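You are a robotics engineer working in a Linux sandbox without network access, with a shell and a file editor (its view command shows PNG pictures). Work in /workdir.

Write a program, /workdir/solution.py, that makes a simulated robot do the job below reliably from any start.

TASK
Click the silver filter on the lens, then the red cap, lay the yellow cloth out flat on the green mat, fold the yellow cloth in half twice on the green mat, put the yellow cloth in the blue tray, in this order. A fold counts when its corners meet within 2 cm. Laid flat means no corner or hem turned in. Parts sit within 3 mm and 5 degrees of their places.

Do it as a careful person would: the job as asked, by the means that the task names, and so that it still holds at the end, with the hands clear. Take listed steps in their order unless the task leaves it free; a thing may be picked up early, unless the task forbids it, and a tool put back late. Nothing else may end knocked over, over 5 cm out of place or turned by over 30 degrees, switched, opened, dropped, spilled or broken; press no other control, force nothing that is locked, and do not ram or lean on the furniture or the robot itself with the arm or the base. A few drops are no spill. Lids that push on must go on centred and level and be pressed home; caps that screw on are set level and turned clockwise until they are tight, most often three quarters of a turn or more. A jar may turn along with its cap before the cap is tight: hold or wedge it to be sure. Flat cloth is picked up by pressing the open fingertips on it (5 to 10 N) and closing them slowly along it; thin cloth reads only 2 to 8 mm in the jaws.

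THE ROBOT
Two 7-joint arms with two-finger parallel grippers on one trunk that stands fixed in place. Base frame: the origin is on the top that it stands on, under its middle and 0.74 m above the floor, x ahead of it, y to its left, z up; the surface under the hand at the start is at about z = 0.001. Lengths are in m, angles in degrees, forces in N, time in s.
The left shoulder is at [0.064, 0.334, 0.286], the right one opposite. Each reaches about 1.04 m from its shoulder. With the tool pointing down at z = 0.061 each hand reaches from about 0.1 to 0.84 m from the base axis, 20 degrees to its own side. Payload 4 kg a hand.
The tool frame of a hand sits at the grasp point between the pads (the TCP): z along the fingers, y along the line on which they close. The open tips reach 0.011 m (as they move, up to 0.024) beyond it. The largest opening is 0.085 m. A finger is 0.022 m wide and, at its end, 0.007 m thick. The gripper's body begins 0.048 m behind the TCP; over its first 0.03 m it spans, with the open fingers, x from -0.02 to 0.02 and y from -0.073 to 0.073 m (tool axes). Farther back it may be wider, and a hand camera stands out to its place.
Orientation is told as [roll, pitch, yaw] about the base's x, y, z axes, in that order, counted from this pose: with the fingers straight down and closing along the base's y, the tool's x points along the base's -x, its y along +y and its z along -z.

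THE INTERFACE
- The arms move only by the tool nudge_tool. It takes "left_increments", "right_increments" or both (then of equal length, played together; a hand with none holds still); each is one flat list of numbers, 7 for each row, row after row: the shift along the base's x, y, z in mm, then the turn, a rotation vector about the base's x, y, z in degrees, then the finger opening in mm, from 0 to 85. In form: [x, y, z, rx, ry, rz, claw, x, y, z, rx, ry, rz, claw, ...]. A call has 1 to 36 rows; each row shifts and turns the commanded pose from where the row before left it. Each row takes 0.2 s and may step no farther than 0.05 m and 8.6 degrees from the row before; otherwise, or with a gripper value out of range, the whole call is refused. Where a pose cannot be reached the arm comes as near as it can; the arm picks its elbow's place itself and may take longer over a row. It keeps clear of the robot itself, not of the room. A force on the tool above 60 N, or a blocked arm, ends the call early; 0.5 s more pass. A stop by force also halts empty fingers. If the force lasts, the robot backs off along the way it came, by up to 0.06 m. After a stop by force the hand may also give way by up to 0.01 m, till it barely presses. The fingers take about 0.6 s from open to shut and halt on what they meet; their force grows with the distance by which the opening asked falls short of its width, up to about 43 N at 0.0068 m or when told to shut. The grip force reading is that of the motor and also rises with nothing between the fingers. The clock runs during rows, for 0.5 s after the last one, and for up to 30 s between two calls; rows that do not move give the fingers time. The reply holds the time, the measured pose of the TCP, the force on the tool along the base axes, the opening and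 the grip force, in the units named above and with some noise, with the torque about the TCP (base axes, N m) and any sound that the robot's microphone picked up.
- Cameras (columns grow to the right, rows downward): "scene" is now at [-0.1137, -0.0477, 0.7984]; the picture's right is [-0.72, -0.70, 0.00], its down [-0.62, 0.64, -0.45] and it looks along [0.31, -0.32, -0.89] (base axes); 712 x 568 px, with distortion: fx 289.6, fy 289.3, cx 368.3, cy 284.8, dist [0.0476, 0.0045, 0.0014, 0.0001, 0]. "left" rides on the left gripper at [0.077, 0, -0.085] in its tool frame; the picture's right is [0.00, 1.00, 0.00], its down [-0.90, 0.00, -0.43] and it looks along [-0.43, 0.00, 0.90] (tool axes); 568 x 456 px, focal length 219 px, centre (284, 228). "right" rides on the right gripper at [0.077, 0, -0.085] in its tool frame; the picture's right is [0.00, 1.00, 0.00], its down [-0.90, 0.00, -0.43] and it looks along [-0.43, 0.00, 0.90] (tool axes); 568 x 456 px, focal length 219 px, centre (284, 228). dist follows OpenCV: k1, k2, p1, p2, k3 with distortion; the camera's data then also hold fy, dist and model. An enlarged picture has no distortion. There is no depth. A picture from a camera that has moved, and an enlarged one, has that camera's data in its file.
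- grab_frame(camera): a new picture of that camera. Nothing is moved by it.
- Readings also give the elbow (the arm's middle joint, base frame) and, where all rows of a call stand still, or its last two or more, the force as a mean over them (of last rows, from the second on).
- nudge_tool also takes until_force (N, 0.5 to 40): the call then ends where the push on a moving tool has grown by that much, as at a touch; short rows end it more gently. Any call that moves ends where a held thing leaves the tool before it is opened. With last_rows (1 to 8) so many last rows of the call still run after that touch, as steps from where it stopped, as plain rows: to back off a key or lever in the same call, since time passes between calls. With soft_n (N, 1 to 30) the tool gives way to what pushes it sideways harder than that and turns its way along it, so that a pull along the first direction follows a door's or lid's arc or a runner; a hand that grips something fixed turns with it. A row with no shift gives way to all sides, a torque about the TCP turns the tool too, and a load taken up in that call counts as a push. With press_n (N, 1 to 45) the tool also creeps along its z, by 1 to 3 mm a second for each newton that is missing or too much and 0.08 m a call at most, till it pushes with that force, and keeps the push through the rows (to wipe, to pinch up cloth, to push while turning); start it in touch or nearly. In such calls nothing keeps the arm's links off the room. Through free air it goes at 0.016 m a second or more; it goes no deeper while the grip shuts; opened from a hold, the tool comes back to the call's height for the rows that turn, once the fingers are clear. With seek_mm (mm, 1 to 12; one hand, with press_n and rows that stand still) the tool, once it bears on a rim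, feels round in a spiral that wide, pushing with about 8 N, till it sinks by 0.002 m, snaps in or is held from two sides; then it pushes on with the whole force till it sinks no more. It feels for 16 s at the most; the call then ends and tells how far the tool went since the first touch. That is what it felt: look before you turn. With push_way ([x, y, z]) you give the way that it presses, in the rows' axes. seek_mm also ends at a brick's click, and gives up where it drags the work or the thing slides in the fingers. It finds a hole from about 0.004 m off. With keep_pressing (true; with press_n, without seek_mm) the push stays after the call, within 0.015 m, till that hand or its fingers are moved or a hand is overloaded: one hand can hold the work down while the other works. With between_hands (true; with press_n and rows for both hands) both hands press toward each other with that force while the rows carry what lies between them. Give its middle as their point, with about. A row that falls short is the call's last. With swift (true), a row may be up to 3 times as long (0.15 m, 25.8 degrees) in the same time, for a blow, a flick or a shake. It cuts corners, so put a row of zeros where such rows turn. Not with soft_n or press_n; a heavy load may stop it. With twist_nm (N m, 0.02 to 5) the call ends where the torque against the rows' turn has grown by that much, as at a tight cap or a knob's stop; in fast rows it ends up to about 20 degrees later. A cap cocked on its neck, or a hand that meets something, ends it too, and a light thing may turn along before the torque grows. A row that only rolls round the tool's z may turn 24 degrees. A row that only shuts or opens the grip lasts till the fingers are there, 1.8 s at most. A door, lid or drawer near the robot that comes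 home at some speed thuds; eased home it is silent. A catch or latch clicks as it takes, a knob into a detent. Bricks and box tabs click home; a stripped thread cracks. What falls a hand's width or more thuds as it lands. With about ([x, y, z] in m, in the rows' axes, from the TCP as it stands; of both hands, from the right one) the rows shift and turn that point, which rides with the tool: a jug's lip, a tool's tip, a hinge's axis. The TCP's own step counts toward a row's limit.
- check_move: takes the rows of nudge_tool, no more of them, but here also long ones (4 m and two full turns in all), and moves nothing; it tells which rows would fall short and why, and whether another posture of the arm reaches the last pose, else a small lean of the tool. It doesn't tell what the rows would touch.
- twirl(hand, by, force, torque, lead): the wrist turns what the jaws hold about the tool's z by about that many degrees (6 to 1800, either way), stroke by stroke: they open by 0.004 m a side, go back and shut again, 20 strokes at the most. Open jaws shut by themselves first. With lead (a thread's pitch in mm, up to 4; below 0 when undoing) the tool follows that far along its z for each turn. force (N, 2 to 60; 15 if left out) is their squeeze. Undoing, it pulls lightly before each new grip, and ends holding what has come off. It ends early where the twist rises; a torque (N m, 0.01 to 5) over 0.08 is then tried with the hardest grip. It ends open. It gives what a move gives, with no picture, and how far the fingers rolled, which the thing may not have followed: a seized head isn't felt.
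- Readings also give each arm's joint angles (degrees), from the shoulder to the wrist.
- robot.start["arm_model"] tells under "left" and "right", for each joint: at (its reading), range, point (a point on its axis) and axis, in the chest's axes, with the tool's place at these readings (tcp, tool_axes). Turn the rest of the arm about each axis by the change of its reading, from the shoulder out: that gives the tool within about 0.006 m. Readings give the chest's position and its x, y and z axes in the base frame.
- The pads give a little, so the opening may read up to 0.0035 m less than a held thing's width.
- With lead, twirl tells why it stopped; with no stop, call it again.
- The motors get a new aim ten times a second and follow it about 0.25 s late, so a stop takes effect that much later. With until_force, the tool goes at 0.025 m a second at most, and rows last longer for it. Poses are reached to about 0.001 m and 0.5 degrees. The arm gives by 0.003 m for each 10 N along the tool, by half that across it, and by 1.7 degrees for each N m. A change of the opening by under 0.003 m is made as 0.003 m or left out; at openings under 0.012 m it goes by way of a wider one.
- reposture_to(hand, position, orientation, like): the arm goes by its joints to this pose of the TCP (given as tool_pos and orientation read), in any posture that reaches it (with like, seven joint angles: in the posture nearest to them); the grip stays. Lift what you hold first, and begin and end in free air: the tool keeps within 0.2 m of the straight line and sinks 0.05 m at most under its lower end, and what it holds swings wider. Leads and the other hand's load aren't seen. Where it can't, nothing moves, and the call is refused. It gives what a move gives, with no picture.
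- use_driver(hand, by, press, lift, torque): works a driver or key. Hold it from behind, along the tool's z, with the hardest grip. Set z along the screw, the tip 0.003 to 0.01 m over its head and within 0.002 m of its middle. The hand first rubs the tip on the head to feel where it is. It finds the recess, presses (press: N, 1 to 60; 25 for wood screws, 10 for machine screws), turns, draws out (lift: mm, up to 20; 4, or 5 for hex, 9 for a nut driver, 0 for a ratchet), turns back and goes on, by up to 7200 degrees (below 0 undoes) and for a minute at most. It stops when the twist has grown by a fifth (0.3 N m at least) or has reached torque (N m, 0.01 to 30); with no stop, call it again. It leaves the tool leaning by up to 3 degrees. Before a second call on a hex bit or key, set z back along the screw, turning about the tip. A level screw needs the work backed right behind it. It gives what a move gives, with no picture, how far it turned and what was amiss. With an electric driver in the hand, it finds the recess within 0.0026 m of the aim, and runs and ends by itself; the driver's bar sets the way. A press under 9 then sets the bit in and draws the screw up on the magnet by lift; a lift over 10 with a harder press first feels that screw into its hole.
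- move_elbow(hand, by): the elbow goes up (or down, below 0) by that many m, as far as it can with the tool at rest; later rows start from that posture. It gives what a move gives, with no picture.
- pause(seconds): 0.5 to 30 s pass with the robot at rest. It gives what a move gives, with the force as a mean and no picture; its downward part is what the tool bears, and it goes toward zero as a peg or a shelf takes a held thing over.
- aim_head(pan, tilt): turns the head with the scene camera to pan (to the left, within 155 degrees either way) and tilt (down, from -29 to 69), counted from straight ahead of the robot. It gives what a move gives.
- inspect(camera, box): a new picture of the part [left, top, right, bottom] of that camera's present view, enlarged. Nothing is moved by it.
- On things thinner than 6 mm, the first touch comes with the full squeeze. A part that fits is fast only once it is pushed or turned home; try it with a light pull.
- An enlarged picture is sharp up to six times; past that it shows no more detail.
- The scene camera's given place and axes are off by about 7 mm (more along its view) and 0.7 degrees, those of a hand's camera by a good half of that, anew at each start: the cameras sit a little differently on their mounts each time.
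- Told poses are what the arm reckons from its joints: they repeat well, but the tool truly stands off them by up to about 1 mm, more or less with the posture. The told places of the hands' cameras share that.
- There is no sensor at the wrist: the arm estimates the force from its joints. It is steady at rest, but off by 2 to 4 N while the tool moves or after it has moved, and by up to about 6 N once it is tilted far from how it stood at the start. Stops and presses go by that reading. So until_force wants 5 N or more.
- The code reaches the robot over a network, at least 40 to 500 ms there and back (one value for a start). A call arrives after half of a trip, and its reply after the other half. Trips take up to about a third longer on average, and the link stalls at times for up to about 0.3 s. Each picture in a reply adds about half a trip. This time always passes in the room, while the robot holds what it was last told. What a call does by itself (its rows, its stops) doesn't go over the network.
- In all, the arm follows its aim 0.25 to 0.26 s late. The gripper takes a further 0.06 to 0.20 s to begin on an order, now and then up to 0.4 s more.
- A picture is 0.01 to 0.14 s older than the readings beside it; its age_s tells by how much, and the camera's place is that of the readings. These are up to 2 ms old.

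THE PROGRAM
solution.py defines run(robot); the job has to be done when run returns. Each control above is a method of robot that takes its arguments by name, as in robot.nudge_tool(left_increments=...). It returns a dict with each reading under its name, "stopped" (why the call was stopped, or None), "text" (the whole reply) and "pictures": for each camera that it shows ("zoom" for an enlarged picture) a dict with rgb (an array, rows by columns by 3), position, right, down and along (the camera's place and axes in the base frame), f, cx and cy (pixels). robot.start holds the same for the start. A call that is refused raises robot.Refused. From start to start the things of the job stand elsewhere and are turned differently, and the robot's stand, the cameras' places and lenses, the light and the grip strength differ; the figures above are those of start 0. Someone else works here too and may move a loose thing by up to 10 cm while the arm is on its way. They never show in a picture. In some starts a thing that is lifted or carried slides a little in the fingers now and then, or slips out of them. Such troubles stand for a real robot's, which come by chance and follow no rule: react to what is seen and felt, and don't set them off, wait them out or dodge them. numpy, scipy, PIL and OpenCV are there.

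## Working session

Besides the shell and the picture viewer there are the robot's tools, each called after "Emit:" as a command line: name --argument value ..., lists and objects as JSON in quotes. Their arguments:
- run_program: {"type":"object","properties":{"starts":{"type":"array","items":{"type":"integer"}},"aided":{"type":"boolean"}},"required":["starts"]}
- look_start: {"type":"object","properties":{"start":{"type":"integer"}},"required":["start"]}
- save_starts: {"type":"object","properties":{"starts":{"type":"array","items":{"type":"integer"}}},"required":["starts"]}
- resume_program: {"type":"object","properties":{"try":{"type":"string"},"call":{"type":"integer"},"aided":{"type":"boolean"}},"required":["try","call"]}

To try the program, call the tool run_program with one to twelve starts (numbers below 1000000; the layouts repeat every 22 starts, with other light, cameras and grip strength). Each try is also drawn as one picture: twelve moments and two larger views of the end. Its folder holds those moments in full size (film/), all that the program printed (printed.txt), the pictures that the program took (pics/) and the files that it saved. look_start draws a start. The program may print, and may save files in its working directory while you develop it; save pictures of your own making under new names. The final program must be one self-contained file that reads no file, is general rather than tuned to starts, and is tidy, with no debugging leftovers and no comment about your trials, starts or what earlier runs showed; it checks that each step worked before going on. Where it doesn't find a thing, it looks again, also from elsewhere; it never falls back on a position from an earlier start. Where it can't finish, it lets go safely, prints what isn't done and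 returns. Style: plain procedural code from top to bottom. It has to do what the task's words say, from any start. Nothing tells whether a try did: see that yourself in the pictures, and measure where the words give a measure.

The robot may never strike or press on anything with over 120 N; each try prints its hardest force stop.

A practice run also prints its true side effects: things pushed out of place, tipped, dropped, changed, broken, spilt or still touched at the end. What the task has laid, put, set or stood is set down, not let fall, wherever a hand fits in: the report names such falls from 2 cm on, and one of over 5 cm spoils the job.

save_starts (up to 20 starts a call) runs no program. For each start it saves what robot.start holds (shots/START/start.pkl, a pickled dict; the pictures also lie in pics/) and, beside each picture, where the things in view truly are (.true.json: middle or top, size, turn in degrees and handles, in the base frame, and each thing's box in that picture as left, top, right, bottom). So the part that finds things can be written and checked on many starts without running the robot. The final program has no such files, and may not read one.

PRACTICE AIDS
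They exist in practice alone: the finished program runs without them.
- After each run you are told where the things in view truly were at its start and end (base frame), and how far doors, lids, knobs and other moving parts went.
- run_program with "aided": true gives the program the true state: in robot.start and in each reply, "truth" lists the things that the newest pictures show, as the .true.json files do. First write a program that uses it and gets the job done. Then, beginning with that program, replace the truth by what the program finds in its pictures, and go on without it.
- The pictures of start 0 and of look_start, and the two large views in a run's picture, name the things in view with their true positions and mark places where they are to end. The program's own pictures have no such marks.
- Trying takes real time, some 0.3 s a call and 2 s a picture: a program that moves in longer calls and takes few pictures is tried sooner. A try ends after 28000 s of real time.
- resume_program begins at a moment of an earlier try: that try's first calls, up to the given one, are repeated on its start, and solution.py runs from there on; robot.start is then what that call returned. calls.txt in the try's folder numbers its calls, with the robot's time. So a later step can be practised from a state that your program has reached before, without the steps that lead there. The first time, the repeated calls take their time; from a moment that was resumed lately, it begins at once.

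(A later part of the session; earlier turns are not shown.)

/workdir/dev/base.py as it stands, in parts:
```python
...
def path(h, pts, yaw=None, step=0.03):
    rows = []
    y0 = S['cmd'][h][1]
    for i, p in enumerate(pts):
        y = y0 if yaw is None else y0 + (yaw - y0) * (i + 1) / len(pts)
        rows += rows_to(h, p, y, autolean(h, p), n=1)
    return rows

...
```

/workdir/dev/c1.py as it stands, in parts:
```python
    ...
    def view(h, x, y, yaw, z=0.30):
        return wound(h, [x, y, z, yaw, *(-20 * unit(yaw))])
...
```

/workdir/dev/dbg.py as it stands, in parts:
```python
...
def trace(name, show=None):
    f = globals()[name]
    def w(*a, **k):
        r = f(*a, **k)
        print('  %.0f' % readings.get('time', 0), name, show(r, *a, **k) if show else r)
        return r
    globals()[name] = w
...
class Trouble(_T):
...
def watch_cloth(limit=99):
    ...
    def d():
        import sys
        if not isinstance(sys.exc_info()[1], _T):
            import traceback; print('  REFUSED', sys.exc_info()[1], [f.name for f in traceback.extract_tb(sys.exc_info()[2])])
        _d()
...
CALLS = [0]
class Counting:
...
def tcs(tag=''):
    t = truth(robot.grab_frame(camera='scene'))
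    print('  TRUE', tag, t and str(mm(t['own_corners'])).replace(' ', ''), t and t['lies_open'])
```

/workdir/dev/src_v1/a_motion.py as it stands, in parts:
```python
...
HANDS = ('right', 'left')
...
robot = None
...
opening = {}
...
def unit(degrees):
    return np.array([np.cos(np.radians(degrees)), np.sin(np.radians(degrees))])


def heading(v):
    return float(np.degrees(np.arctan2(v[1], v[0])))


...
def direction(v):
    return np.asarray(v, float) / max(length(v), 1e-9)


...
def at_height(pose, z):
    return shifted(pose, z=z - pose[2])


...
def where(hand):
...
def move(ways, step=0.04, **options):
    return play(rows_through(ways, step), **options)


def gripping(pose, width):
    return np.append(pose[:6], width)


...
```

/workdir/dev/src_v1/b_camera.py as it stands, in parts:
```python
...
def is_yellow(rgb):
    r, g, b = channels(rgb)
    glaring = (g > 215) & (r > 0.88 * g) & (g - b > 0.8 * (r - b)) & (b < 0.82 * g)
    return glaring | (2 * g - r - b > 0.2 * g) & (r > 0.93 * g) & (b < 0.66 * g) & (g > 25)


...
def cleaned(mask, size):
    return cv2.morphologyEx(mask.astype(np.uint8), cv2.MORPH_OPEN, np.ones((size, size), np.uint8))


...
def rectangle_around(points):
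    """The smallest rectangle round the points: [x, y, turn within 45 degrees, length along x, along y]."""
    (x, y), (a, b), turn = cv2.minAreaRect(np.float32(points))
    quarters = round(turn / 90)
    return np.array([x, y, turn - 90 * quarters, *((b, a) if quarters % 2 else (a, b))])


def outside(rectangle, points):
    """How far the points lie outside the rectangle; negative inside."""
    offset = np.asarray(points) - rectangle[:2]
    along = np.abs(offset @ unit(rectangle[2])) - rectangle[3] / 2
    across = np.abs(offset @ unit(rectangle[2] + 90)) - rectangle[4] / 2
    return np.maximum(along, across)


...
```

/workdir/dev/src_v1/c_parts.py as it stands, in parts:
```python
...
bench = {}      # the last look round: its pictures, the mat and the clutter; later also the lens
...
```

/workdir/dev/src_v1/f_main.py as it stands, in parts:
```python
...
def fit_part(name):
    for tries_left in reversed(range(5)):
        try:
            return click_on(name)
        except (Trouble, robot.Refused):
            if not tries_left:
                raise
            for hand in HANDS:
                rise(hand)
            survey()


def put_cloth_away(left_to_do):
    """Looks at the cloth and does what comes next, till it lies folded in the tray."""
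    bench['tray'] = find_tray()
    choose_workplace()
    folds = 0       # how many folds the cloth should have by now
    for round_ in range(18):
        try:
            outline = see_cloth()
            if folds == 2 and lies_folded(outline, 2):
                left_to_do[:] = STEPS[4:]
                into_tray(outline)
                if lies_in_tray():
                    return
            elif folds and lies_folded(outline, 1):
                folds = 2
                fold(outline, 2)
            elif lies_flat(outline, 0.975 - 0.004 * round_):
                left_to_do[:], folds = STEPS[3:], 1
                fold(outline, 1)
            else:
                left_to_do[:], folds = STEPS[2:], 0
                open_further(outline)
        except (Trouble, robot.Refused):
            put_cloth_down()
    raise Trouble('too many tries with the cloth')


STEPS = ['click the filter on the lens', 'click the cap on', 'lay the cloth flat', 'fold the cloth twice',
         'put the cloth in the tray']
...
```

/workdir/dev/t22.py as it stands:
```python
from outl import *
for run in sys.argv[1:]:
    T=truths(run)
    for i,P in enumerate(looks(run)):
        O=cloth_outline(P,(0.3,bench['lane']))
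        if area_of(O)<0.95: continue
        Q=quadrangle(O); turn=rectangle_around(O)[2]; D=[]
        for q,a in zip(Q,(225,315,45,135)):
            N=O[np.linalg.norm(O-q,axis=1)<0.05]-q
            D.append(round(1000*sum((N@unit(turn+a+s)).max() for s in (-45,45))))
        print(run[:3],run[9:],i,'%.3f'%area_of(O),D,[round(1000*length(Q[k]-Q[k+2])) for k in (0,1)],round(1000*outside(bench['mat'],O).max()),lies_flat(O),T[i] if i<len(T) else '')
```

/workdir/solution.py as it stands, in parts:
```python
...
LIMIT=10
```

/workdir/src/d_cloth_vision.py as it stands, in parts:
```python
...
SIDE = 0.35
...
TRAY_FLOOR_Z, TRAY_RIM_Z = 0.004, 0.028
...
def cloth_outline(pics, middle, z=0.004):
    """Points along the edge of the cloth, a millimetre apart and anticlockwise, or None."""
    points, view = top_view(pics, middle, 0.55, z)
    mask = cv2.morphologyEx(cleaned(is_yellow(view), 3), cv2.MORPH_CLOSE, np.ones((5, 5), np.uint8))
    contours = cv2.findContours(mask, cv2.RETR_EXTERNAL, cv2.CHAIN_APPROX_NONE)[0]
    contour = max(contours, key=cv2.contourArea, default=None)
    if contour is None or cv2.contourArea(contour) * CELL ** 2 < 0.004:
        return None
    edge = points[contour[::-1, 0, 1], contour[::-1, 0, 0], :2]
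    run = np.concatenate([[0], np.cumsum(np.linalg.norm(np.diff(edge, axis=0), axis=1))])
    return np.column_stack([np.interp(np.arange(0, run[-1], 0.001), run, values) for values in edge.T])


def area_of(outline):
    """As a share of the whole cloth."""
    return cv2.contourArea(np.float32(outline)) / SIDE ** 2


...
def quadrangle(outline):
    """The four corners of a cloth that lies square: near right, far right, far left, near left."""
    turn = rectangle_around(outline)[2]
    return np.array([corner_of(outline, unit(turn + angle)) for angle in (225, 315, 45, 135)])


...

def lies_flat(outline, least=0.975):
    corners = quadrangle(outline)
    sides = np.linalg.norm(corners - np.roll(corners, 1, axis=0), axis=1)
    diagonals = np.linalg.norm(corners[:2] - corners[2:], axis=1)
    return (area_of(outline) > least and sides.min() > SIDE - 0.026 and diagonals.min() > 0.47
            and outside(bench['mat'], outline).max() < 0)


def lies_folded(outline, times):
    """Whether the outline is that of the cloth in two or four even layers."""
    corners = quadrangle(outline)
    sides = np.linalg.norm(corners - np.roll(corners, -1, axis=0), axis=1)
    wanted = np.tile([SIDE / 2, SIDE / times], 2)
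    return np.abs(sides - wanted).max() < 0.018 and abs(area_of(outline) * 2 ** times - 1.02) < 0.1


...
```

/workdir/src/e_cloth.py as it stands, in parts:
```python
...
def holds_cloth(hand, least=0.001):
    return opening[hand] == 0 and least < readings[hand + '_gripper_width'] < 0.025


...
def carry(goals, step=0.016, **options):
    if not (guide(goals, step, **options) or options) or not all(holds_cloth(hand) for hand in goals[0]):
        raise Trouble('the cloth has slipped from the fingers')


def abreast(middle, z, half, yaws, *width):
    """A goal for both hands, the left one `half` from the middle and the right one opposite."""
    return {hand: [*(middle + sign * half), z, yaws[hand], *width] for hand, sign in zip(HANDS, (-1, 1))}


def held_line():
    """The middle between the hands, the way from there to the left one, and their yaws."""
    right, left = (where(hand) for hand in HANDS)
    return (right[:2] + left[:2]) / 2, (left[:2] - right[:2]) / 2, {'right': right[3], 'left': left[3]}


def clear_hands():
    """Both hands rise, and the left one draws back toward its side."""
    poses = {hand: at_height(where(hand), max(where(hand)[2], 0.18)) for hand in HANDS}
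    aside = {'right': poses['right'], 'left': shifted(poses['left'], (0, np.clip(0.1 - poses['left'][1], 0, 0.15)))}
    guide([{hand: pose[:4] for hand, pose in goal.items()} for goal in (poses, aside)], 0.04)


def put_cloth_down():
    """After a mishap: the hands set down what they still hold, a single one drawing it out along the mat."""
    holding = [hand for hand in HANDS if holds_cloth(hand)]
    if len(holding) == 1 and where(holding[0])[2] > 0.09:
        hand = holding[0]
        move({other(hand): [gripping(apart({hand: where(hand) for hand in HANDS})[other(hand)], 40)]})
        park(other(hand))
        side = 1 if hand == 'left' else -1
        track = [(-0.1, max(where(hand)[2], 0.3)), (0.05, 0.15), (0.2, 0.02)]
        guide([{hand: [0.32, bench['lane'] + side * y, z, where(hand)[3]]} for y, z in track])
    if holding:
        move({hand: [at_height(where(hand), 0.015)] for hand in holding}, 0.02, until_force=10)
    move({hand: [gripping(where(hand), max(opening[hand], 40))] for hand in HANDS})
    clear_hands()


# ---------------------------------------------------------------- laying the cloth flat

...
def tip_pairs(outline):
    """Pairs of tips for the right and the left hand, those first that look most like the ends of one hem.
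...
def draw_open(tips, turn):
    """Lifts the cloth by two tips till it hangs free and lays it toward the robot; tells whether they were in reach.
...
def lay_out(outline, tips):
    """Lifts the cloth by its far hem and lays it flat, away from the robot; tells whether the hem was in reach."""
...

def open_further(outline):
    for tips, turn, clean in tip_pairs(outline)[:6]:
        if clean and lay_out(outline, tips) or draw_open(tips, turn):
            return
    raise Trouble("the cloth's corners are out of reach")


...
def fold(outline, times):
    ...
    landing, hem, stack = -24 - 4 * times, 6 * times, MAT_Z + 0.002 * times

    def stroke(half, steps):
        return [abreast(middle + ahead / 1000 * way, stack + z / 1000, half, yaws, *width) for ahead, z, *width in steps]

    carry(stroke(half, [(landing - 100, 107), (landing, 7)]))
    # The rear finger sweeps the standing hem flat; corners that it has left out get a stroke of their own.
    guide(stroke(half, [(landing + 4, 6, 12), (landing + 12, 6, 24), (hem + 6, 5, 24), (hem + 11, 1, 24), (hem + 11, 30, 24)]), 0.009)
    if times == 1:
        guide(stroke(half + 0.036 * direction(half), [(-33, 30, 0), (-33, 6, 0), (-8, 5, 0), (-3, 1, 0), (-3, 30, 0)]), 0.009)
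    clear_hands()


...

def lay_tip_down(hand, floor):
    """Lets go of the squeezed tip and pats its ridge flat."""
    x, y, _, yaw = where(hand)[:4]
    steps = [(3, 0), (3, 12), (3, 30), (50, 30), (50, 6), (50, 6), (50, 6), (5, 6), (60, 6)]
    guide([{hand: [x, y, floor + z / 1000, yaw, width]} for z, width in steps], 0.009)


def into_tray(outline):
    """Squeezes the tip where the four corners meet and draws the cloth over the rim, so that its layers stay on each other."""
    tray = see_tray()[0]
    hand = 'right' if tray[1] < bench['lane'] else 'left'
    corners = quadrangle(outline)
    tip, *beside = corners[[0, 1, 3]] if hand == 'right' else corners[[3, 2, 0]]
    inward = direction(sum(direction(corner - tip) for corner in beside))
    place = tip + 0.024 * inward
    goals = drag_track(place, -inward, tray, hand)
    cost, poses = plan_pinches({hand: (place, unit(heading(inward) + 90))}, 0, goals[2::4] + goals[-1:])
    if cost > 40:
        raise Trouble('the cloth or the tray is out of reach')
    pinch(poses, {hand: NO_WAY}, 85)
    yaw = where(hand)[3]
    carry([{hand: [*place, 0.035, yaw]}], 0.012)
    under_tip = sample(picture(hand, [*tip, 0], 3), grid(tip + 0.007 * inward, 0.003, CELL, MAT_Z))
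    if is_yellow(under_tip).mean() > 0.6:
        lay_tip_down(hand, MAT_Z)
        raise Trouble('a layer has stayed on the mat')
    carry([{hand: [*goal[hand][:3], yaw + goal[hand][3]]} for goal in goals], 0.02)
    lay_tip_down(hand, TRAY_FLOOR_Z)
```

```bash
cd /workdir; python3 - <<'P'
s=open('src/e_cloth.py').read()
a=s.index("    carry([{hand: [*place, 0.035, yaw]}], 0.012)"); b=s.index("    carry([{hand: [*goal[hand][:3], yaw + goal[hand][3]]}")
s=s[:a]+s[b:]
a=s.index("def lay_tip_down"); b=s.index("def into_tray")
s=s[:a]+s[b:]
s=s.replace("""    lay_tip_down(hand, TRAY_FLOOR_Z)
""","""    # The fingers let go, and pat the tip's ridge flat.
    x, y, _, yaw = where(hand)[:4]
    steps = [(3, 0), (3, 12), (3, 30), (50, 30), (50, 6), (50, 6), (50, 6), (5, 6), (60, 6)]
    guide([{hand: [x, y, TRAY_FLOOR_Z + z / 1000, yaw, width]} for z, width in steps], 0.009)
""")
a=s.index("def put_cloth_down"); b=s.index("# ---------------------------------------------------------------- laying the cloth flat")
s=s[:a]+'''def put_cloth_down():
    """After a mishap: the hands set down what they still hold, from high up on a slant, so that it does not heap."""
    holding = [hand for hand in HANDS if holds_cloth(hand)]
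    if holding and where(holding[0])[2] > 0.09:
        middle, half, yaws = held_line()
        across = unit(heading(half) + 90)
        to_centre = np.array([bench['far'] - SIDE / 2, bench['lane']]) - middle
        guide([abreast(middle + (across @ to_centre + np.copysign(0.12, across @ to_centre)) * across, 0.04, half, yaws)])
    if holding:
        move({hand: [at_height(where(hand), 0.015)] for hand in holding}, 0.02, until_force=10)
    move({hand: [gripping(where(hand), max(opening[hand], 40))] for hand in HANDS})
    clear_hands()


'''+s[b:]
s=s.replace('''def open_further(outline):
    for tips, turn, clean in tip_pairs(outline)[:6]:
        if clean and lay_out(outline, tips) or draw_open(tips, turn):
            return
''','''def open_further(outline, laid_out):
    """Lays the cloth out if it is ready for that and was not just laid out, else draws it open; tells which."""
    for tips, turn, clean in tip_pairs(outline)[:6]:
        if clean and not laid_out and lay_out(outline, tips):
            return True
        if draw_open(tips, turn):
            return False
''')
s=s.replace("""    if times == 1:
        guide(stroke(half + 0.036 * direction(half), [(-33, 30, 0), (-33, 6, 0), (-8, 5, 0), (-3, 1, 0), (-3, 30, 0)]), 0.009)
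""","""    corners = half + (inset - 0.013) * direction(half)
    guide(stroke(corners, [(-33, 40, 24), (-33, 40, 6), (-33, 6, 6), (-8, 5, 6), (-3, 1, 6), (-3, 30, 6)]), 0.009)
""")
open('src/e_cloth.py','w').write(s)

s=open('src/d_cloth_vision.py').read()
s=s.replace("""    mask = cv2.morphologyEx(cleaned(is_yellow(view), 3), cv2.MORPH_CLOSE, np.ones((5, 5), np.uint8))
""","""    on_wood = np.minimum(*(outside(bench[name], points[..., :2]) for name in ('mat', 'tray'))) > 0
    glare = on_wood & (view[..., 2] > 0.62 * view[..., 1])
    mask = cv2.morphologyEx(cleaned(is_yellow(view) & ~glare, 3), cv2.MORPH_CLOSE, np.ones((5, 5), np.uint8))
""")
a=s.index("def lies_flat"); b=s.index("def lies_folded")
s=s[:a]+'''def bluntness(outline, corner):
    """How much is missing of this corner of a cloth that lies square, along its two hems."""
    turn = rectangle_around(outline)[2]
    nearby = outline[np.linalg.norm(outline - corner, axis=1) < 0.05] - corner
    return sum(min((nearby @ unit(turn + angle + side)).max() for side in (0, 180)) for angle in (0, 90))


def lies_flat(outline, least=0.975):
    corners = quadrangle(outline)
    sides = np.linalg.norm(corners - np.roll(corners, 1, axis=0), axis=1)
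    return (area_of(outline) > least and sides.min() > SIDE - 0.026 and outside(bench['mat'], outline).max() < 0.006
            and max(bluntness(outline, corner) for corner in corners) < 0.015)


'''+s[b:]
open('src/d_cloth_vision.py','w').write(s)

s=open('src/f_main.py').read()
s=s.replace("""    folds = 0       # how many folds the cloth should have by now
""","""    folds, laid_out = 0, False       # what the cloth should have had done to it by now
""").replace("                open_further(outline)","                laid_out = open_further(outline, laid_out)")
s=s.replace("""        except (Trouble, robot.Refused):
            put_cloth_down()""","""        except (Trouble, robot.Refused):
            laid_out = False
            put_cloth_down()""")
s=s.replace("left_to_do[:], folds = STEPS[3:], 1\n","left_to_do[:], folds, laid_out = STEPS[3:], 1, False\n")
open('src/f_main.py','w').write(s)
P
cat > dev/q22.py <<'P'
import builtins
def print(*a, **k):
    with open('log.txt', 'a') as f: builtins.print(*a, **k, file=f)
_run = run
_guide = guide
def guide(goals, *a, **k):
    import sys
    if sys._getframe(1).f_code.co_name == 'fold' and len(goals) == 6: tcs('swept')
    return _guide(goals, *a, **k)
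def run(r):
    watch_cloth(LIMIT)
    trace('click_on', lambda res, n: n + ' #%d' % CALLS[0])
    trace('lies_in_tray')
    try: _run(Counting(r))
    except KeyError: print('LIMIT')
    tcs('end')
P
cat > dev/lg.py <<'P'
import sys,glob,re,ast,numpy as np,itertools,os
def gaps(C,pairs): 
    C=np.array(C); return '%d/%d'%(max(np.linalg.norm((C[i]-C[j])[:2]) for i,j in pairs),max(np.linalg.norm(C[i]-C[j]) for i,j in pairs))
def g(C,op):
    if op is None: return ''
    if op<0.33: return gaps(C,list(itertools.combinations(range(4),2)))
    if 0.45<op<0.56: return min((gaps(C,p) for p in ([(0,1),(2,3)],[(0,3),(1,2)])),key=lambda s:int(s.split('/')[0]))
    return ''
for R in sorted(glob.glob('/workdir/runs/%s_*'%sys.argv[1]),key=lambda r:int(r.split('start')[1])):
    f=R+'/log.txt'; out=[]
    if not os.path.exists(f): f=R+'/printed.txt'
    for l in open(f):
        l=l.strip()
        m=re.search(r'see_cloth (#\d+ )?\(a([\d.]+),\[.*?\],(.*)\)$',l)
        if m:
            t=ast.literal_eval(m[3]); out.append('%s%s'%((m[1] or '').strip()+':',m[2][:4])+(('<%s>'%g(t[1],t[0])).replace('<>','') if t else '')); continue
        m=re.match(r'TRUE (\w+) (\S+) (\S+)',l)
        if m: out.append(m[1]+('<%s>'%g(ast.literal_eval(m[2]),float(m[3])) if m[2]!='None' else '?')); continue
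        m=re.match(r'(draw_open|lay_out|fold|into_tray) \[.*?\] (.*)',l)
        if m: out.append(m[1][0].upper()+re.sub(r'\[\d+(, \d+)?\]| ','',m[2])[:90].replace("miss['left']",'ml').replace("miss['right']",'mr').replace("miss['right','left']",'mb')); continue
        if l.startswith('!'):
            if "['heard: snap']" in l: continue
            out.append('!{'+re.sub(r'stopped in row|; the commanded.*|hand|the ','',l[l.index('['):])[2:90].strip()+'}'); continue
        if 'click_on' in l: out.append(l.split()[2][0]+l.split()[3]); continue
        out.append('{'+re.sub(r'\[\(\[.*','',l)[:100]+'}')
    print(R.split('start')[1]+'|',' '.join(out))
P
dev/mk.sh q22 "" "LIMIT=10"; python3 dev/t22.py 082_start21 082_start4 | cut -c1-70
```

```text
082 21 3 1.008 [11, 3, 5, 7] [483, 499] 0 True (0.97,[[78,185,6],[418,
082 21 4 0.999 [12, 7, 4, 5] [477, 496] -1 True (0.96,[[75,185,3],[416
082 21 6 0.962 [15, 15, 4, 44] [469, 448] -2 False (0.93,[[426,174,6],
082 21 7 0.968 [6, 16, 3, 45] [495, 447] -3 False (0.94,[[412,171,10],
082 21 8 0.997 [8, 20, 3, 30] [503, 451] 1 False (0.97,[[415,170,10],[
082 21 9 0.984 [6, 23, 10, 13] [492, 459] 7 False (0.95,[[418,170,12],
082 4 3 0.992 [14, 4, 13, 4] [474, 497] -21 True (0.97,[[467,-544,4],[
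```

Emit:
run_program --starts '[21,3,5,7,11,0,1,2,13,14,16,19]' --aided true

```text
start 21: the program ran to its end; ended at 777 s after 272 calls; force stops 0; side effects: none; picture: runs/083_start21/film.png
truly, at the start (base frame, m): zoom lens middle [0.221, -0.414, 0.033], turned -91.0 degrees; silver filter middle [0.351, -0.466, 0.011], turned 24.0 degrees; red cap middle [0.262, -0.517, 0.007], turned 67.0 degrees; yellow cloth middle [0.142, -0.064, 0.012], its own corners [[0.24, 0.064, 0.015], [0.051, 0.131, 0.003], [0.105, -0.181, 0.003], [0.16, -0.269, 0.011]], 43% lying open; green mat top [0.172, -0.07, 0.002], turned -90.0 degrees; lens tray top [0.306, 0.344, 0.004], turned 88.0 degrees; red patch plug middle [0.402, -0.585, 0.008], turned 155.0 degrees; white patch plug middle [0.367, -0.63, 0.008], turned 155.0 degrees; yellow patch plug middle [0.332, -0.575, 0.008], turned 155.0 degrees; green patch plug middle [0.297, -0.62, 0.008], turned 155.0 degrees; blue patch plug middle [0.262, -0.595, 0.008], turned 155.0 degrees
truly, at the end (base frame, m): zoom lens middle [0.222, -0.414, 0.033], turned -91.0 degrees; silver filter middle [0.222, -0.414, 0.067], turned 20.0 degrees; red cap middle [0.222, -0.414, 0.075], turned 82.0 degrees; yellow cloth middle [0.324, 0.308, 0.019], its own corners [[0.366, 0.402, 0.015], [0.371, 0.405, 0.016], [0.378, 0.428, 0.023], [0.398, 0.398, 0.032]], 20% lying open; green mat top [0.172, -0.07, 0.002], turned -90.0 degrees; lens tray top [0.306, 0.344, 0.004], turned 88.0 degrees; blue tray middle [0.306, 0.344, 0.014], turned 88.0 degrees; yellow patch plug middle [0.332, -0.575, 0.008], turned 155.0 degrees; red patch plug middle [0.402, -0.585, 0.008], turned 155.0 degrees; blue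 patch plug middle [0.262, -0.595, 0.008], turned 155.0 degrees; white patch plug middle [0.367, -0.63, 0.008], turned 155.0 degrees; green patch plug middle [0.297, -0.62, 0.008], turned 155.0 degrees

start 3: the program ran to its end; ended at 1094 s after 311 calls; force stops 0; side effects: none; picture: runs/083_start3/film.png
truly, at the start (base frame, m): zoom lens middle [0.227, -0.059, 0.033], turned -151.0 degrees; silver filter middle [0.128, -0.099, 0.011], turned 117.0 degrees; red cap middle [0.02, -0.126, 0.007], turned 120.0 degrees; yellow cloth middle [0.238, -0.47, 0.012], its own corners [[0.097, -0.547, 0.015], [0.243, -0.685, 0.003], [0.319, -0.378, 0.003], [0.306, -0.275, 0.01]], 43% lying open; green mat top [0.228, -0.43, 0.002], turned 90.0 degrees; lens tray top [0.145, -0.835, 0.004], turned -87.0 degrees; white stock carton middle [0.558, -0.6, 0.038], turned -84.0 degrees; dusting brush middle [0.548, -0.481, 0.004], turned -65.0 degrees; dust blower middle [0.568, -0.37, 0.063], turned 90.0 degrees; white stock carton middle [0.57, -0.678, 0.038], turned -93.0 degrees; white stock carton middle [0.563, -0.24, 0.03], turned -86.0 degrees; white stock carton middle [0.558, -0.756, 0.038], turned -88.0 degrees
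truly, at the end (base frame, m): zoom lens middle [0.226, -0.059, 0.033], turned -150.0 degrees; silver filter middle [0.226, -0.059, 0.067], turned 107.0 degrees; red cap middle [0.226, -0.059, 0.075], turned 75.0 degrees; yellow cloth middle [0.355, -0.509, 0.017], its own corners [[0.415, -0.454, 0.01], [0.15, -0.515, 0.003], [0.454, -0.597, 0.003], [0.46, -0.476, 0.003]], 36% lying open; green mat top [0.228, -0.43, 0.002], turned 90.0 degrees; lens tray top [0.145, -0.835, 0.004], turned -87.0 degrees; wiring chart middle [0.517, 0.315, 0.133], turned -90.0 degrees; dust blower middle [0.568, -0.37, 0.063], turned 90.0 degrees; dusting brush middle [0.548, -0.481, 0.004], turned -65.0 degrees; white stock carton middle [0.558, -0.6, 0.038], turned -84.0 degrees; white stock carton middle [0.563, -0.24, 0.03], turned -86.0 degrees; blue patch plug middle [0.138, 0.095, 0.008], turned -25.0 degrees; green patch plug middle [0.103, 0.12, 0.008], turned -25.0 degrees

start 5: the program ran to its end; ended at 530 s after 171 calls; force stops 0; side effects: none; picture: runs/083_start5/film.png
truly, at the start (base frame, m): zoom lens middle [0.299, -0.083, 0.033], turned -56.0 degrees; silver filter middle [0.148, -0.071, 0.011], turned -176.0 degrees; red cap middle [0.052, -0.103, 0.007], turned 61.0 degrees; yellow cloth middle [0.249, -0.392, 0.012], its own corners [[0.138, -0.507, 0.015], [0.318, -0.596, 0.003], [0.3, -0.281, 0.003], [0.255, -0.186, 0.01]], 42% lying open; green mat top [0.228, -0.43, 0.002], turned 90.0 degrees; lens tray top [0.142, -0.843, 0.004], turned -88.0 degrees; white stock carton middle [0.558, -0.6, 0.038], turned -84.0 degrees; dusting brush middle [0.549, -0.481, 0.004], turned -65.0 degrees; white stock carton middle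 [0.57, -0.678, 0.038], turned -93.0 degrees; dust blower middle [0.568, -0.37, 0.063], turned 90.0 degrees; white stock carton middle [0.558, -0.756, 0.038], turned -88.0 degrees; white stock carton middle [0.563, -0.24, 0.03], turned -86.0 degrees; white stock carton middle [0.57, -0.834, 0.038], turned -99.0 degrees; wiring chart middle [0.517, 0.315, 0.133], turned -90.0 degrees
truly, at the end (base frame, m): zoom lens middle [0.3, -0.083, 0.033], turned -56.0 degrees; silver filter middle [0.3, -0.083, 0.067], turned 147.0 degrees; red cap middle [0.3, -0.083, 0.075], turned 92.0 degrees; yellow cloth middle [0.132, -0.842, 0.011], its own corners [[0.071, -0.934, 0.005], [0.057, -0.929, 0.005], [0.053, -0.924, 0.018], [0.071, -0.909, 0.026]], 27% lying open; green mat top [0.228, -0.43, 0.002], turned 90.0 degrees; lens tray top [0.142, -0.843, 0.004], turned -88.0 degrees; wiring chart middle [0.517, 0.315, 0.133], turned -90.0 degrees; blue tray middle [0.142, -0.843, 0.014], turned -88.0 degrees; white stock carton middle [0.558, -0.756, 0.038], turned -88.0 degrees; blue patch plug middle [0.138, 0.095, 0.008], turned -25.0 degrees; white stock carton middle [0.57, -0.678, 0.038], turned -93.0 degrees; white stock carton middle [0.558, -0.6, 0.038], turned -84.0 degrees; green patch plug middle [0.103, 0.12, 0.008], turned -25.0 degrees

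start 7: the program ran to its end; ended at 960 s after 287 calls; force stops 0; side effects: none; picture: runs/083_start7/film.png
truly, at the start (base frame, m): zoom lens middle [0.348, -0.041, 0.033], turned -134.0 degrees; silver filter middle [0.174, -0.042, 0.011], turned 27.0 degrees; red cap middle [0.083, -0.083, 0.007], turned 136.0 degrees; yellow cloth middle [0.225, -0.4, 0.012], its own corners [[0.116, -0.517, 0.015], [0.297, -0.602, 0.003], [0.274, -0.287, 0.003], [0.228, -0.193, 0.011]], 43% lying open; green mat top [0.228, -0.38, 0.002], turned 90.0 degrees; lens tray top [0.158, -0.793, 0.004], turned -89.0 degrees; white stock carton middle [0.558, -0.55, 0.038], turned -84.0 degrees; dust blower middle [0.568, -0.32, 0.063], turned 90.0 degrees; dusting brush middle [0.549, -0.431, 0.004], turned -65.0 degrees; white stock carton middle [0.57, -0.628, 0.038], turned -93.0 degrees; white stock carton middle [0.563, -0.19, 0.03], turned -86.0 degrees; white stock carton middle [0.558, -0.706, 0.038], turned -88.0 degrees
truly, at the end (base frame, m): zoom lens middle [0.348, -0.041, 0.033], turned -134.0 degrees; silver filter middle [0.348, -0.041, 0.067], turned 4.0 degrees; red cap middle [0.348, -0.041, 0.075], turned 170.0 degrees; yellow cloth middle [0.297, -0.178, 0.016], its own corners [[0.416, -0.267, 0.006], [0.187, -0.168, 0.004], [0.344, -0.176, 0.003], [0.401, -0.253, 0.021]], 37% lying open; green mat top [0.228, -0.38, 0.002], turned 90.0 degrees; lens tray top [0.158, -0.793, 0.004], turned -89.0 degrees; white stock carton middle [0.558, -0.55, 0.038], turned -84.0 degrees; blue patch plug middle [0.138, 0.145, 0.008], turned -25.0 degrees; dusting brush middle [0.549, -0.431, 0.004], turned -65.0 degrees; dust blower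 middle [0.568, -0.32, 0.063], turned 90.0 degrees; green patch plug middle [0.103, 0.17, 0.008], turned -25.0 degrees; yellow patch plug middle [0.068, 0.125, 0.008], turned -25.0 degrees; white stock carton middle [0.57, -0.628, 0.038], turned -93.0 degrees; white patch plug middle [0.033, 0.18, 0.008], turned -25.0 degrees; white stock carton middle [0.558, -0.706, 0.038], turned -88.0 degrees; white stock carton middle [0.563, -0.19, 0.03], turned -86.0 degrees

start 11: the program ran to its end; ended at 565 s after 188 calls; force stops 0; side effects: none; picture: runs/083_start11/film.png
truly, at the start (base frame, m): zoom lens middle [0.29, -0.135, 0.033], turned 160.0 degrees; silver filter middle [0.143, -0.12, 0.011], turned -12.0 degrees; red cap middle [0.167, 0.017, 0.007], turned 60.0 degrees; yellow cloth middle [0.202, -0.45, 0.012], its own corners [[0.063, -0.529, 0.015], [0.211, -0.664, 0.003], [0.282, -0.356, 0.003], [0.266, -0.253, 0.011]], 43% lying open; green mat top [0.228, -0.43, 0.002], turned 90.0 degrees; lens tray top [0.16, -0.837, 0.004], turned -90.0 degrees; white stock carton middle [0.558, -0.6, 0.038], turned -84.0 degrees; white stock carton middle [0.57, -0.678, 0.038], turned -93.0 degrees; dusting brush middle [0.548, -0.481, 0.004], turned -65.0 degrees; dust blower middle [0.568, -0.37, 0.063], turned 90.0 degrees; white stock carton middle [0.558, -0.756, 0.038], turned -88.0 degrees; white stock carton middle [0.563, -0.24, 0.03], turned -86.0 degrees; white stock carton middle [0.57, -0.834, 0.038], turned -99.0 degrees
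truly, at the end (base frame, m): zoom lens middle [0.29, -0.136, 0.033], turned 161.0 degrees; silver filter middle [0.29, -0.136, 0.067], turned -35.0 degrees; red cap middle [0.29, -0.136, 0.075], turned 31.0 degrees; yellow cloth middle [0.147, -0.837, 0.009], its own corners [[0.074, -0.925, 0.005], [0.079, -0.927, 0.006], [0.073, -0.937, 0.023], [0.109, -0.885, 0.027]], 27% lying open; green mat top [0.228, -0.43, 0.002], turned 90.0 degrees; lens tray top [0.16, -0.837, 0.004], turned -90.0 degrees; wiring chart middle [0.517, 0.315, 0.133], turned -90.0 degrees; blue tray middle [0.16, -0.837, 0.014], turned -90.0 degrees; white stock carton middle [0.558, -0.756, 0.038], turned -88.0 degrees; white stock carton middle [0.57, -0.678, 0.038], turned -93.0 degrees; blue patch plug middle [0.138, 0.095, 0.008], turned -25.0 degrees; white stock carton middle [0.558, -0.6, 0.038], turned -84.0 degrees; green patch plug middle [0.103, 0.12, 0.008], turned -25.0 degrees

start 0: the program ran to its end; ended at 944 s after 298 calls; force stops 0; side effects: none; picture: runs/083_start0/film.png
truly, at the start (base frame, m): zoom lens middle [0.356, -0.072, 0.033], turned 12.0 degrees; silver filter middle [0.258, -0.094, 0.011], turned -125.0 degrees; red cap middle [0.036, -0.14, 0.008], turned 4.0 degrees; yellow cloth middle [0.236, -0.431, 0.012], its own corners [[0.076, -0.447, 0.014], [0.157, -0.63, 0.003], [0.346, -0.377, 0.003], [0.374, -0.277, 0.01]], 43% lying open; green mat top [0.228, -0.43, 0.002], turned 90.0 degrees; lens tray top [0.14, -0.83, 0.004], turned -93.0 degrees; dust blower middle [0.568, -0.37, 0.063], turned 90.0 degrees; white stock carton middle [0.558, -0.6, 0.038], turned -84.0 degrees; dusting brush middle [0.548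, -0.481, 0.004], turned -65.0 degrees; white stock carton middle [0.57, -0.678, 0.038], turned -93.0 degrees; white stock carton middle [0.563, -0.24, 0.03], turned -86.0 degrees; white stock carton middle [0.558, -0.756, 0.038], turned -88.0 degrees
truly, at the end (base frame, m): zoom lens middle [0.357, -0.073, 0.033], turned 12.0 degrees; silver filter middle [0.357, -0.073, 0.067], turned -142.0 degrees; red cap middle [0.357, -0.073, 0.075], turned 53.0 degrees; yellow cloth middle [0.235, -0.395, 0.009], its own corners [[0.188, -0.234, 0.005], [0.402, -0.28, 0.014], [0.356, -0.504, 0.003], [0.158, -0.503, 0.003]], 55% lying open; green mat top [0.228, -0.43, 0.002], turned 90.0 degrees; lens tray top [0.14, -0.83, 0.004], turned -93.0 degrees; wiring chart middle [0.517, 0.315, 0.133], turned -90.0 degrees; dust blower middle [0.568, -0.37, 0.063], turned 90.0 degrees; dusting brush middle [0.548, -0.481, 0.004], turned -65.0 degrees; white stock carton middle [0.558, -0.6, 0.038], turned -84.0 degrees; white stock carton middle [0.563, -0.24, 0.03], turned -86.0 degrees; blue patch plug middle [0.138, 0.095, 0.008], turned -25.0 degrees; green patch plug middle [0.103, 0.12, 0.008], turned -25.0 degrees

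start 1: the program ran to its end; ended at 795 s after 240 calls; force stops 0; side effects: none; picture: runs/083_start1/film.png
truly, at the start (base frame, m): zoom lens middle [0.279, -0.128, 0.033], turned 11.0 degrees; silver filter middle [0.104, -0.129, 0.011], turned -93.0 degrees; red cap middle [0.191, -0.051, 0.007], turned -89.0 degrees; yellow cloth middle [0.192, -0.42, 0.012], its own corners [[0.036, -0.458, 0.015], [0.142, -0.629, 0.003], [0.293, -0.351, 0.003], [0.306, -0.248, 0.01]], 43% lying open; green mat top [0.228, -0.43, 0.002], turned 90.0 degrees; lens tray top [0.116, -0.829, 0.004], turned -92.0 degrees; white stock carton middle [0.563, -0.24, 0.03], turned -86.0 degrees; dust blower middle [0.568, -0.37, 0.063], turned 90.0 degrees; white stock carton middle [0.558, -0.6, 0.038], turned -84.0 degrees; dusting brush middle [0.549, -0.481, 0.004], turned -65.0 degrees; wiring chart middle [0.517, 0.315, 0.133], turned -90.0 degrees; white stock carton middle [0.57, -0.678, 0.038], turned -93.0 degrees
truly, at the end (base frame, m): zoom lens middle [0.279, -0.128, 0.033], turned 10.0 degrees; silver filter middle [0.279, -0.128, 0.067], turned -84.0 degrees; red cap middle [0.279, -0.128, 0.075], turned -118.0 degrees; yellow cloth middle [0.077, -0.765, 0.03], its own corners [[0.021, -0.762, 0.032], [0.021, -0.79, 0.031], [0.011, -0.814, 0.009], [-0.009, -0.766, 0.039]], 14% lying open; green mat top [0.228, -0.43, 0.002], turned 90.0 degrees; lens tray top [0.137, -0.842, 0.004], turned -86.0 degrees; wiring chart middle [0.517, 0.315, 0.133], turned -90.0 degrees; white stock carton middle [0.558, -0.6, 0.038], turned -84.0 degrees; white stock carton middle [0.57, -0.678, 0.038], turned -93.0 degrees; white stock carton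 middle [0.558, -0.756, 0.038], turned -88.0 degrees; blue tray middle [0.137, -0.842, 0.014], turned -86.0 degrees; white stock carton middle [0.57, -0.834, 0.038], turned -99.0 degrees; blue patch plug middle [0.138, 0.095, 0.008], turned -25.0 degrees; dusting brush middle [0.549, -0.481, 0.004], turned -65.0 degrees; green patch plug middle [0.103, 0.12, 0.008], turned -25.0 degrees

start 2: the program ran to its end; ended at 531 s after 163 calls; force stops 0; side effects: none; picture: runs/083_start2/film.png
truly, at the start (base frame, m): zoom lens middle [0.224, -0.127, 0.033], turned 80.0 degrees; silver filter middle [0.352, -0.07, 0.011], turned 91.0 degrees; red cap middle [0.133, -0.03, 0.007], turned -67.0 degrees; yellow cloth middle [0.205, -0.415, 0.012], its own corners [[0.057, -0.475, 0.016], [0.184, -0.629, 0.003], [0.297, -0.334, 0.003], [0.296, -0.23, 0.011]], 43% lying open; green mat top [0.228, -0.43, 0.002], turned 90.0 degrees; lens tray top [0.195, -0.834, 0.004], turned -86.0 degrees; white stock carton middle [0.558, -0.6, 0.038], turned -84.0 degrees; white stock carton middle [0.57, -0.678, 0.038], turned -93.0 degrees; white stock carton middle [0.558, -0.756, 0.038], turned -88.0 degrees; dusting brush middle [0.548, -0.481, 0.004], turned -65.0 degrees; white stock carton middle [0.57, -0.834, 0.038], turned -99.0 degrees; dust blower middle [0.568, -0.37, 0.063], turned 90.0 degrees; white stock carton middle [0.563, -0.24, 0.03], turned -86.0 degrees
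truly, at the end (base frame, m): zoom lens middle [0.223, -0.127, 0.033], turned 80.0 degrees; silver filter middle [0.223, -0.127, 0.067], turned 109.0 degrees; red cap middle [0.223, -0.127, 0.075], turned -97.0 degrees; yellow cloth middle [0.189, -0.832, 0.01], its own corners [[0.129, -0.928, 0.006], [0.128, -0.93, 0.01], [0.12, -0.922, 0.024], [0.142, -0.921, 0.026]], 26% lying open; green mat top [0.228, -0.43, 0.002], turned 90.0 degrees; lens tray top [0.195, -0.834, 0.004], turned -86.0 degrees; wiring chart middle [0.517, 0.315, 0.133], turned -90.0 degrees; blue tray middle [0.195, -0.834, 0.014], turned -86.0 degrees; white stock carton middle [0.558, -0.756, 0.038], turned -88.0 degrees; white stock carton middle [0.57, -0.678, 0.038], turned -93.0 degrees; blue patch plug middle [0.138, 0.095, 0.008], turned -25.0 degrees; white stock carton middle [0.558, -0.6, 0.038], turned -84.0 degrees; green patch plug middle [0.103, 0.12, 0.008], turned -25.0 degrees

start 13: the program ran to its end; ended at 574 s after 189 calls; force stops 0; side effects: none; picture: runs/083_start13/film.png
truly, at the start (base frame, m): zoom lens middle [0.218, -0.102, 0.033], turned -106.0 degrees; silver filter middle [0.383, -0.082, 0.011], turned 40.0 degrees; red cap middle [0.118, -0.02, 0.007], turned -52.0 degrees; yellow cloth middle [0.237, -0.42, 0.012], its own corners [[0.108, -0.515, 0.015], [0.271, -0.631, 0.003], [0.306, -0.319, 0.003], [0.278, -0.217, 0.011]], 43% lying open; green mat top [0.228, -0.43, 0.002], turned 90.0 degrees; lens tray top [0.142, -0.832, 0.004], turned -95.0 degrees; white stock carton middle [0.558, -0.6, 0.038], turned -84.0 degrees; white stock carton middle [0.57, -0.678, 0.038], turned -93.0 degrees; dusting brush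 middle [0.549, -0.481, 0.004], turned -65.0 degrees; white stock carton middle [0.558, -0.756, 0.038], turned -88.0 degrees; dust blower middle [0.568, -0.37, 0.063], turned 90.0 degrees; white stock carton middle [0.563, -0.24, 0.03], turned -86.0 degrees; white stock carton middle [0.57, -0.834, 0.038], turned -99.0 degrees
truly, at the end (base frame, m): zoom lens middle [0.217, -0.103, 0.033], turned -106.0 degrees; silver filter middle [0.217, -0.103, 0.067], turned 49.0 degrees; red cap middle [0.217, -0.103, 0.075], turned -81.0 degrees; yellow cloth middle [0.143, -0.827, 0.01], its own corners [[0.07, -0.91, 0.005], [0.069, -0.907, 0.006], [0.051, -0.919, 0.01], [0.056, -0.91, 0.01]], 28% lying open; green mat top [0.228, -0.43, 0.002], turned 90.0 degrees; lens tray top [0.142, -0.832, 0.004], turned -95.0 degrees; wiring chart middle [0.517, 0.315, 0.133], turned -90.0 degrees; blue tray middle [0.142, -0.832, 0.014], turned -95.0 degrees; white stock carton middle [0.558, -0.756, 0.038], turned -88.0 degrees; white stock carton middle [0.57, -0.678, 0.038], turned -93.0 degrees; blue patch plug middle [0.138, 0.095, 0.008], turned -25.0 degrees; white stock carton middle [0.558, -0.6, 0.038], turned -84.0 degrees; green patch plug middle [0.103, 0.12, 0.008], turned -25.0 degrees

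start 14: the program ran to its end; ended at 1112 s after 340 calls; force stops 0; side effects: none; picture: runs/083_start14/film.png
truly, at the start (base frame, m): zoom lens middle [0.224, -0.127, 0.033], turned -163.0 degrees; silver filter middle [0.39, -0.061, 0.011], turned -35.0 degrees; red cap middle [0.077, -0.094, 0.007], turned 51.0 degrees; yellow cloth middle [0.238, -0.425, 0.012], its own corners [[0.104, -0.513, 0.015], [0.26, -0.639, 0.003], [0.311, -0.327, 0.003], [0.288, -0.225, 0.01]], 43% lying open; green mat top [0.228, -0.43, 0.002], turned 90.0 degrees; lens tray top [0.168, -0.824, 0.004], turned -90.0 degrees; dust blower middle [0.568, -0.37, 0.063], turned 90.0 degrees; dusting brush middle [0.549, -0.481, 0.004], turned -65.0 degrees; white stock carton middle [0.558, -0.6, 0.038], turned -84.0 degrees; white stock carton middle [0.57, -0.678, 0.038], turned -93.0 degrees; white stock carton middle [0.563, -0.24, 0.03], turned -86.0 degrees; white stock carton middle [0.558, -0.756, 0.038], turned -88.0 degrees; white stock carton middle [0.57, -0.834, 0.038], turned -99.0 degrees
truly, at the end (base frame, m): zoom lens middle [0.224, -0.129, 0.033], turned -163.0 degrees; silver filter middle [0.224, -0.129, 0.067], turned -12.0 degrees; red cap middle [0.224, -0.129, 0.075], turned 67.0 degrees; yellow cloth middle [0.229, -0.373, 0.008], its own corners [[0.189, -0.527, 0.003], [0.287, -0.449, 0.003], [0.409, -0.227, 0.005], [0.173, -0.239, 0.004]], 59% lying open; green mat top [0.228, -0.43, 0.002], turned 90.0 degrees; lens tray top [0.168, -0.824, 0.004], turned -90.0 degrees; wiring chart middle [0.517, 0.315, 0.133], turned -90.0 degrees; dust blower middle [0.568, -0.37, 0.063], turned 90.0 degrees; dusting brush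 middle [0.549, -0.481, 0.004], turned -65.0 degrees; white stock carton middle [0.558, -0.6, 0.038], turned -84.0 degrees; blue patch plug middle [0.138, 0.095, 0.008], turned -25.0 degrees; white stock carton middle [0.563, -0.24, 0.03], turned -86.0 degrees; green patch plug middle [0.103, 0.12, 0.008], turned -25.0 degrees

start 16: the program ran to its end; ended at 518 s after 167 calls; force stops 0; side effects: none; picture: runs/083_start16/film.png
truly, at the start (base frame, m): zoom lens middle [0.327, -0.115, 0.033], turned -40.0 degrees; silver filter middle [0.238, -0.057, 0.011], turned 100.0 degrees; red cap middle [0.063, -0.083, 0.007], turned -76.0 degrees; yellow cloth middle [0.205, -0.458, 0.012], its own corners [[0.061, -0.527, 0.015], [0.198, -0.673, 0.003], [0.292, -0.371, 0.003], [0.284, -0.267, 0.01]], 43% lying open; green mat top [0.228, -0.43, 0.002], turned 90.0 degrees; lens tray top [0.14, -0.829, 0.004], turned -87.0 degrees; dust blower middle [0.568, -0.37, 0.063], turned 90.0 degrees; white stock carton middle [0.558, -0.6, 0.038], turned -84.0 degrees; dusting brush middle [0.549, -0.481, 0.004], turned -65.0 degrees; white stock carton middle [0.57, -0.678, 0.038], turned -93.0 degrees; white stock carton middle [0.563, -0.24, 0.03], turned -86.0 degrees; white stock carton middle [0.558, -0.756, 0.038], turned -88.0 degrees
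truly, at the end (base frame, m): zoom lens middle [0.327, -0.116, 0.033], turned -38.0 degrees; silver filter middle [0.327, -0.116, 0.067], turned 81.0 degrees; red cap middle [0.327, -0.116, 0.075], turned -42.0 degrees; yellow cloth middle [0.141, -0.821, 0.011], its own corners [[0.068, -0.916, 0.005], [0.056, -0.901, 0.01], [0.053, -0.925, 0.008], [0.18, -0.77, 0.022]], 27% lying open; green mat top [0.228, -0.43, 0.002], turned 90.0 degrees; lens tray top [0.14, -0.829, 0.004], turned -87.0 degrees; wiring chart middle [0.517, 0.315, 0.133], turned -90.0 degrees; blue tray middle [0.14, -0.829, 0.014], turned -87.0 degrees; white stock carton middle [0.558, -0.756, 0.038], turned -88.0 degrees; white stock carton middle [0.57, -0.678, 0.038], turned -93.0 degrees; blue patch plug middle [0.138, 0.095, 0.008], turned -25.0 degrees; white stock carton middle [0.558, -0.6, 0.038], turned -84.0 degrees; green patch plug middle [0.103, 0.12, 0.008], turned -25.0 degrees

start 19: the program ran to its end; ended at 526 s after 184 calls; force stops 0; side effects: none; picture: runs/083_start19/film.png
truly, at the start (base frame, m): zoom lens middle [0.258, -0.101, 0.033], turned 176.0 degrees; silver filter middle [0.188, -0.049, 0.011], turned 4.0 degrees; red cap middle [0.019, -0.102, 0.007], turned 128.0 degrees; yellow cloth middle [0.245, -0.418, 0.012], its own corners [[0.103, -0.492, 0.015], [0.245, -0.633, 0.003], [0.327, -0.327, 0.003], [0.316, -0.224, 0.01]], 43% lying open; green mat top [0.228, -0.43, 0.002], turned 90.0 degrees; lens tray top [0.148, -0.835, 0.004], turned -90.0 degrees; white stock carton middle [0.558, -0.6, 0.038], turned -84.0 degrees; white stock carton middle [0.57, -0.678, 0.038], turned -93.0 degrees; white stock carton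 middle [0.558, -0.756, 0.038], turned -88.0 degrees; white stock carton middle [0.563, -0.24, 0.03], turned -86.0 degrees; dusting brush middle [0.548, -0.481, 0.004], turned -65.0 degrees; white stock carton middle [0.57, -0.834, 0.038], turned -99.0 degrees; dust blower middle [0.568, -0.37, 0.063], turned 90.0 degrees; wiring chart middle [0.517, 0.315, 0.133], turned -90.0 degrees
truly, at the end (base frame, m): zoom lens middle [0.336, -0.106, 0.024], turned 56.0 degrees; silver filter middle [0.364, -0.126, 0.025], turned -124.0 degrees; red cap middle [0.37, -0.131, 0.025], turned 55.0 degrees; yellow cloth middle [0.245, -0.418, 0.012], its own corners [[0.103, -0.492, 0.015], [0.245, -0.633, 0.003], [0.327, -0.327, 0.003], [0.316, -0.224, 0.01]], 43% lying open; green mat top [0.228, -0.43, 0.002], turned 90.0 degrees; lens tray top [0.148, -0.835, 0.004], turned -90.0 degrees; blue patch plug middle [0.138, 0.095, 0.008], turned -25.0 degrees; yellow patch plug middle [0.068, 0.075, 0.008], turned -25.0 degrees; green patch plug middle [0.103, 0.12, 0.008], turned -25.0 degrees; wiring chart middle [0.517, 0.315, 0.133], turned -90.0 degrees; white patch plug middle [0.033, 0.13, 0.008], turned -25.0 degrees; white stock carton middle [0.563, -0.24, 0.03], turned -86.0 degrees; red patch plug middle [-0.002, 0.085, 0.008], turned -25.0 degrees; dust blower middle [0.568, -0.37, 0.063], turned 90.0 degrees
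```

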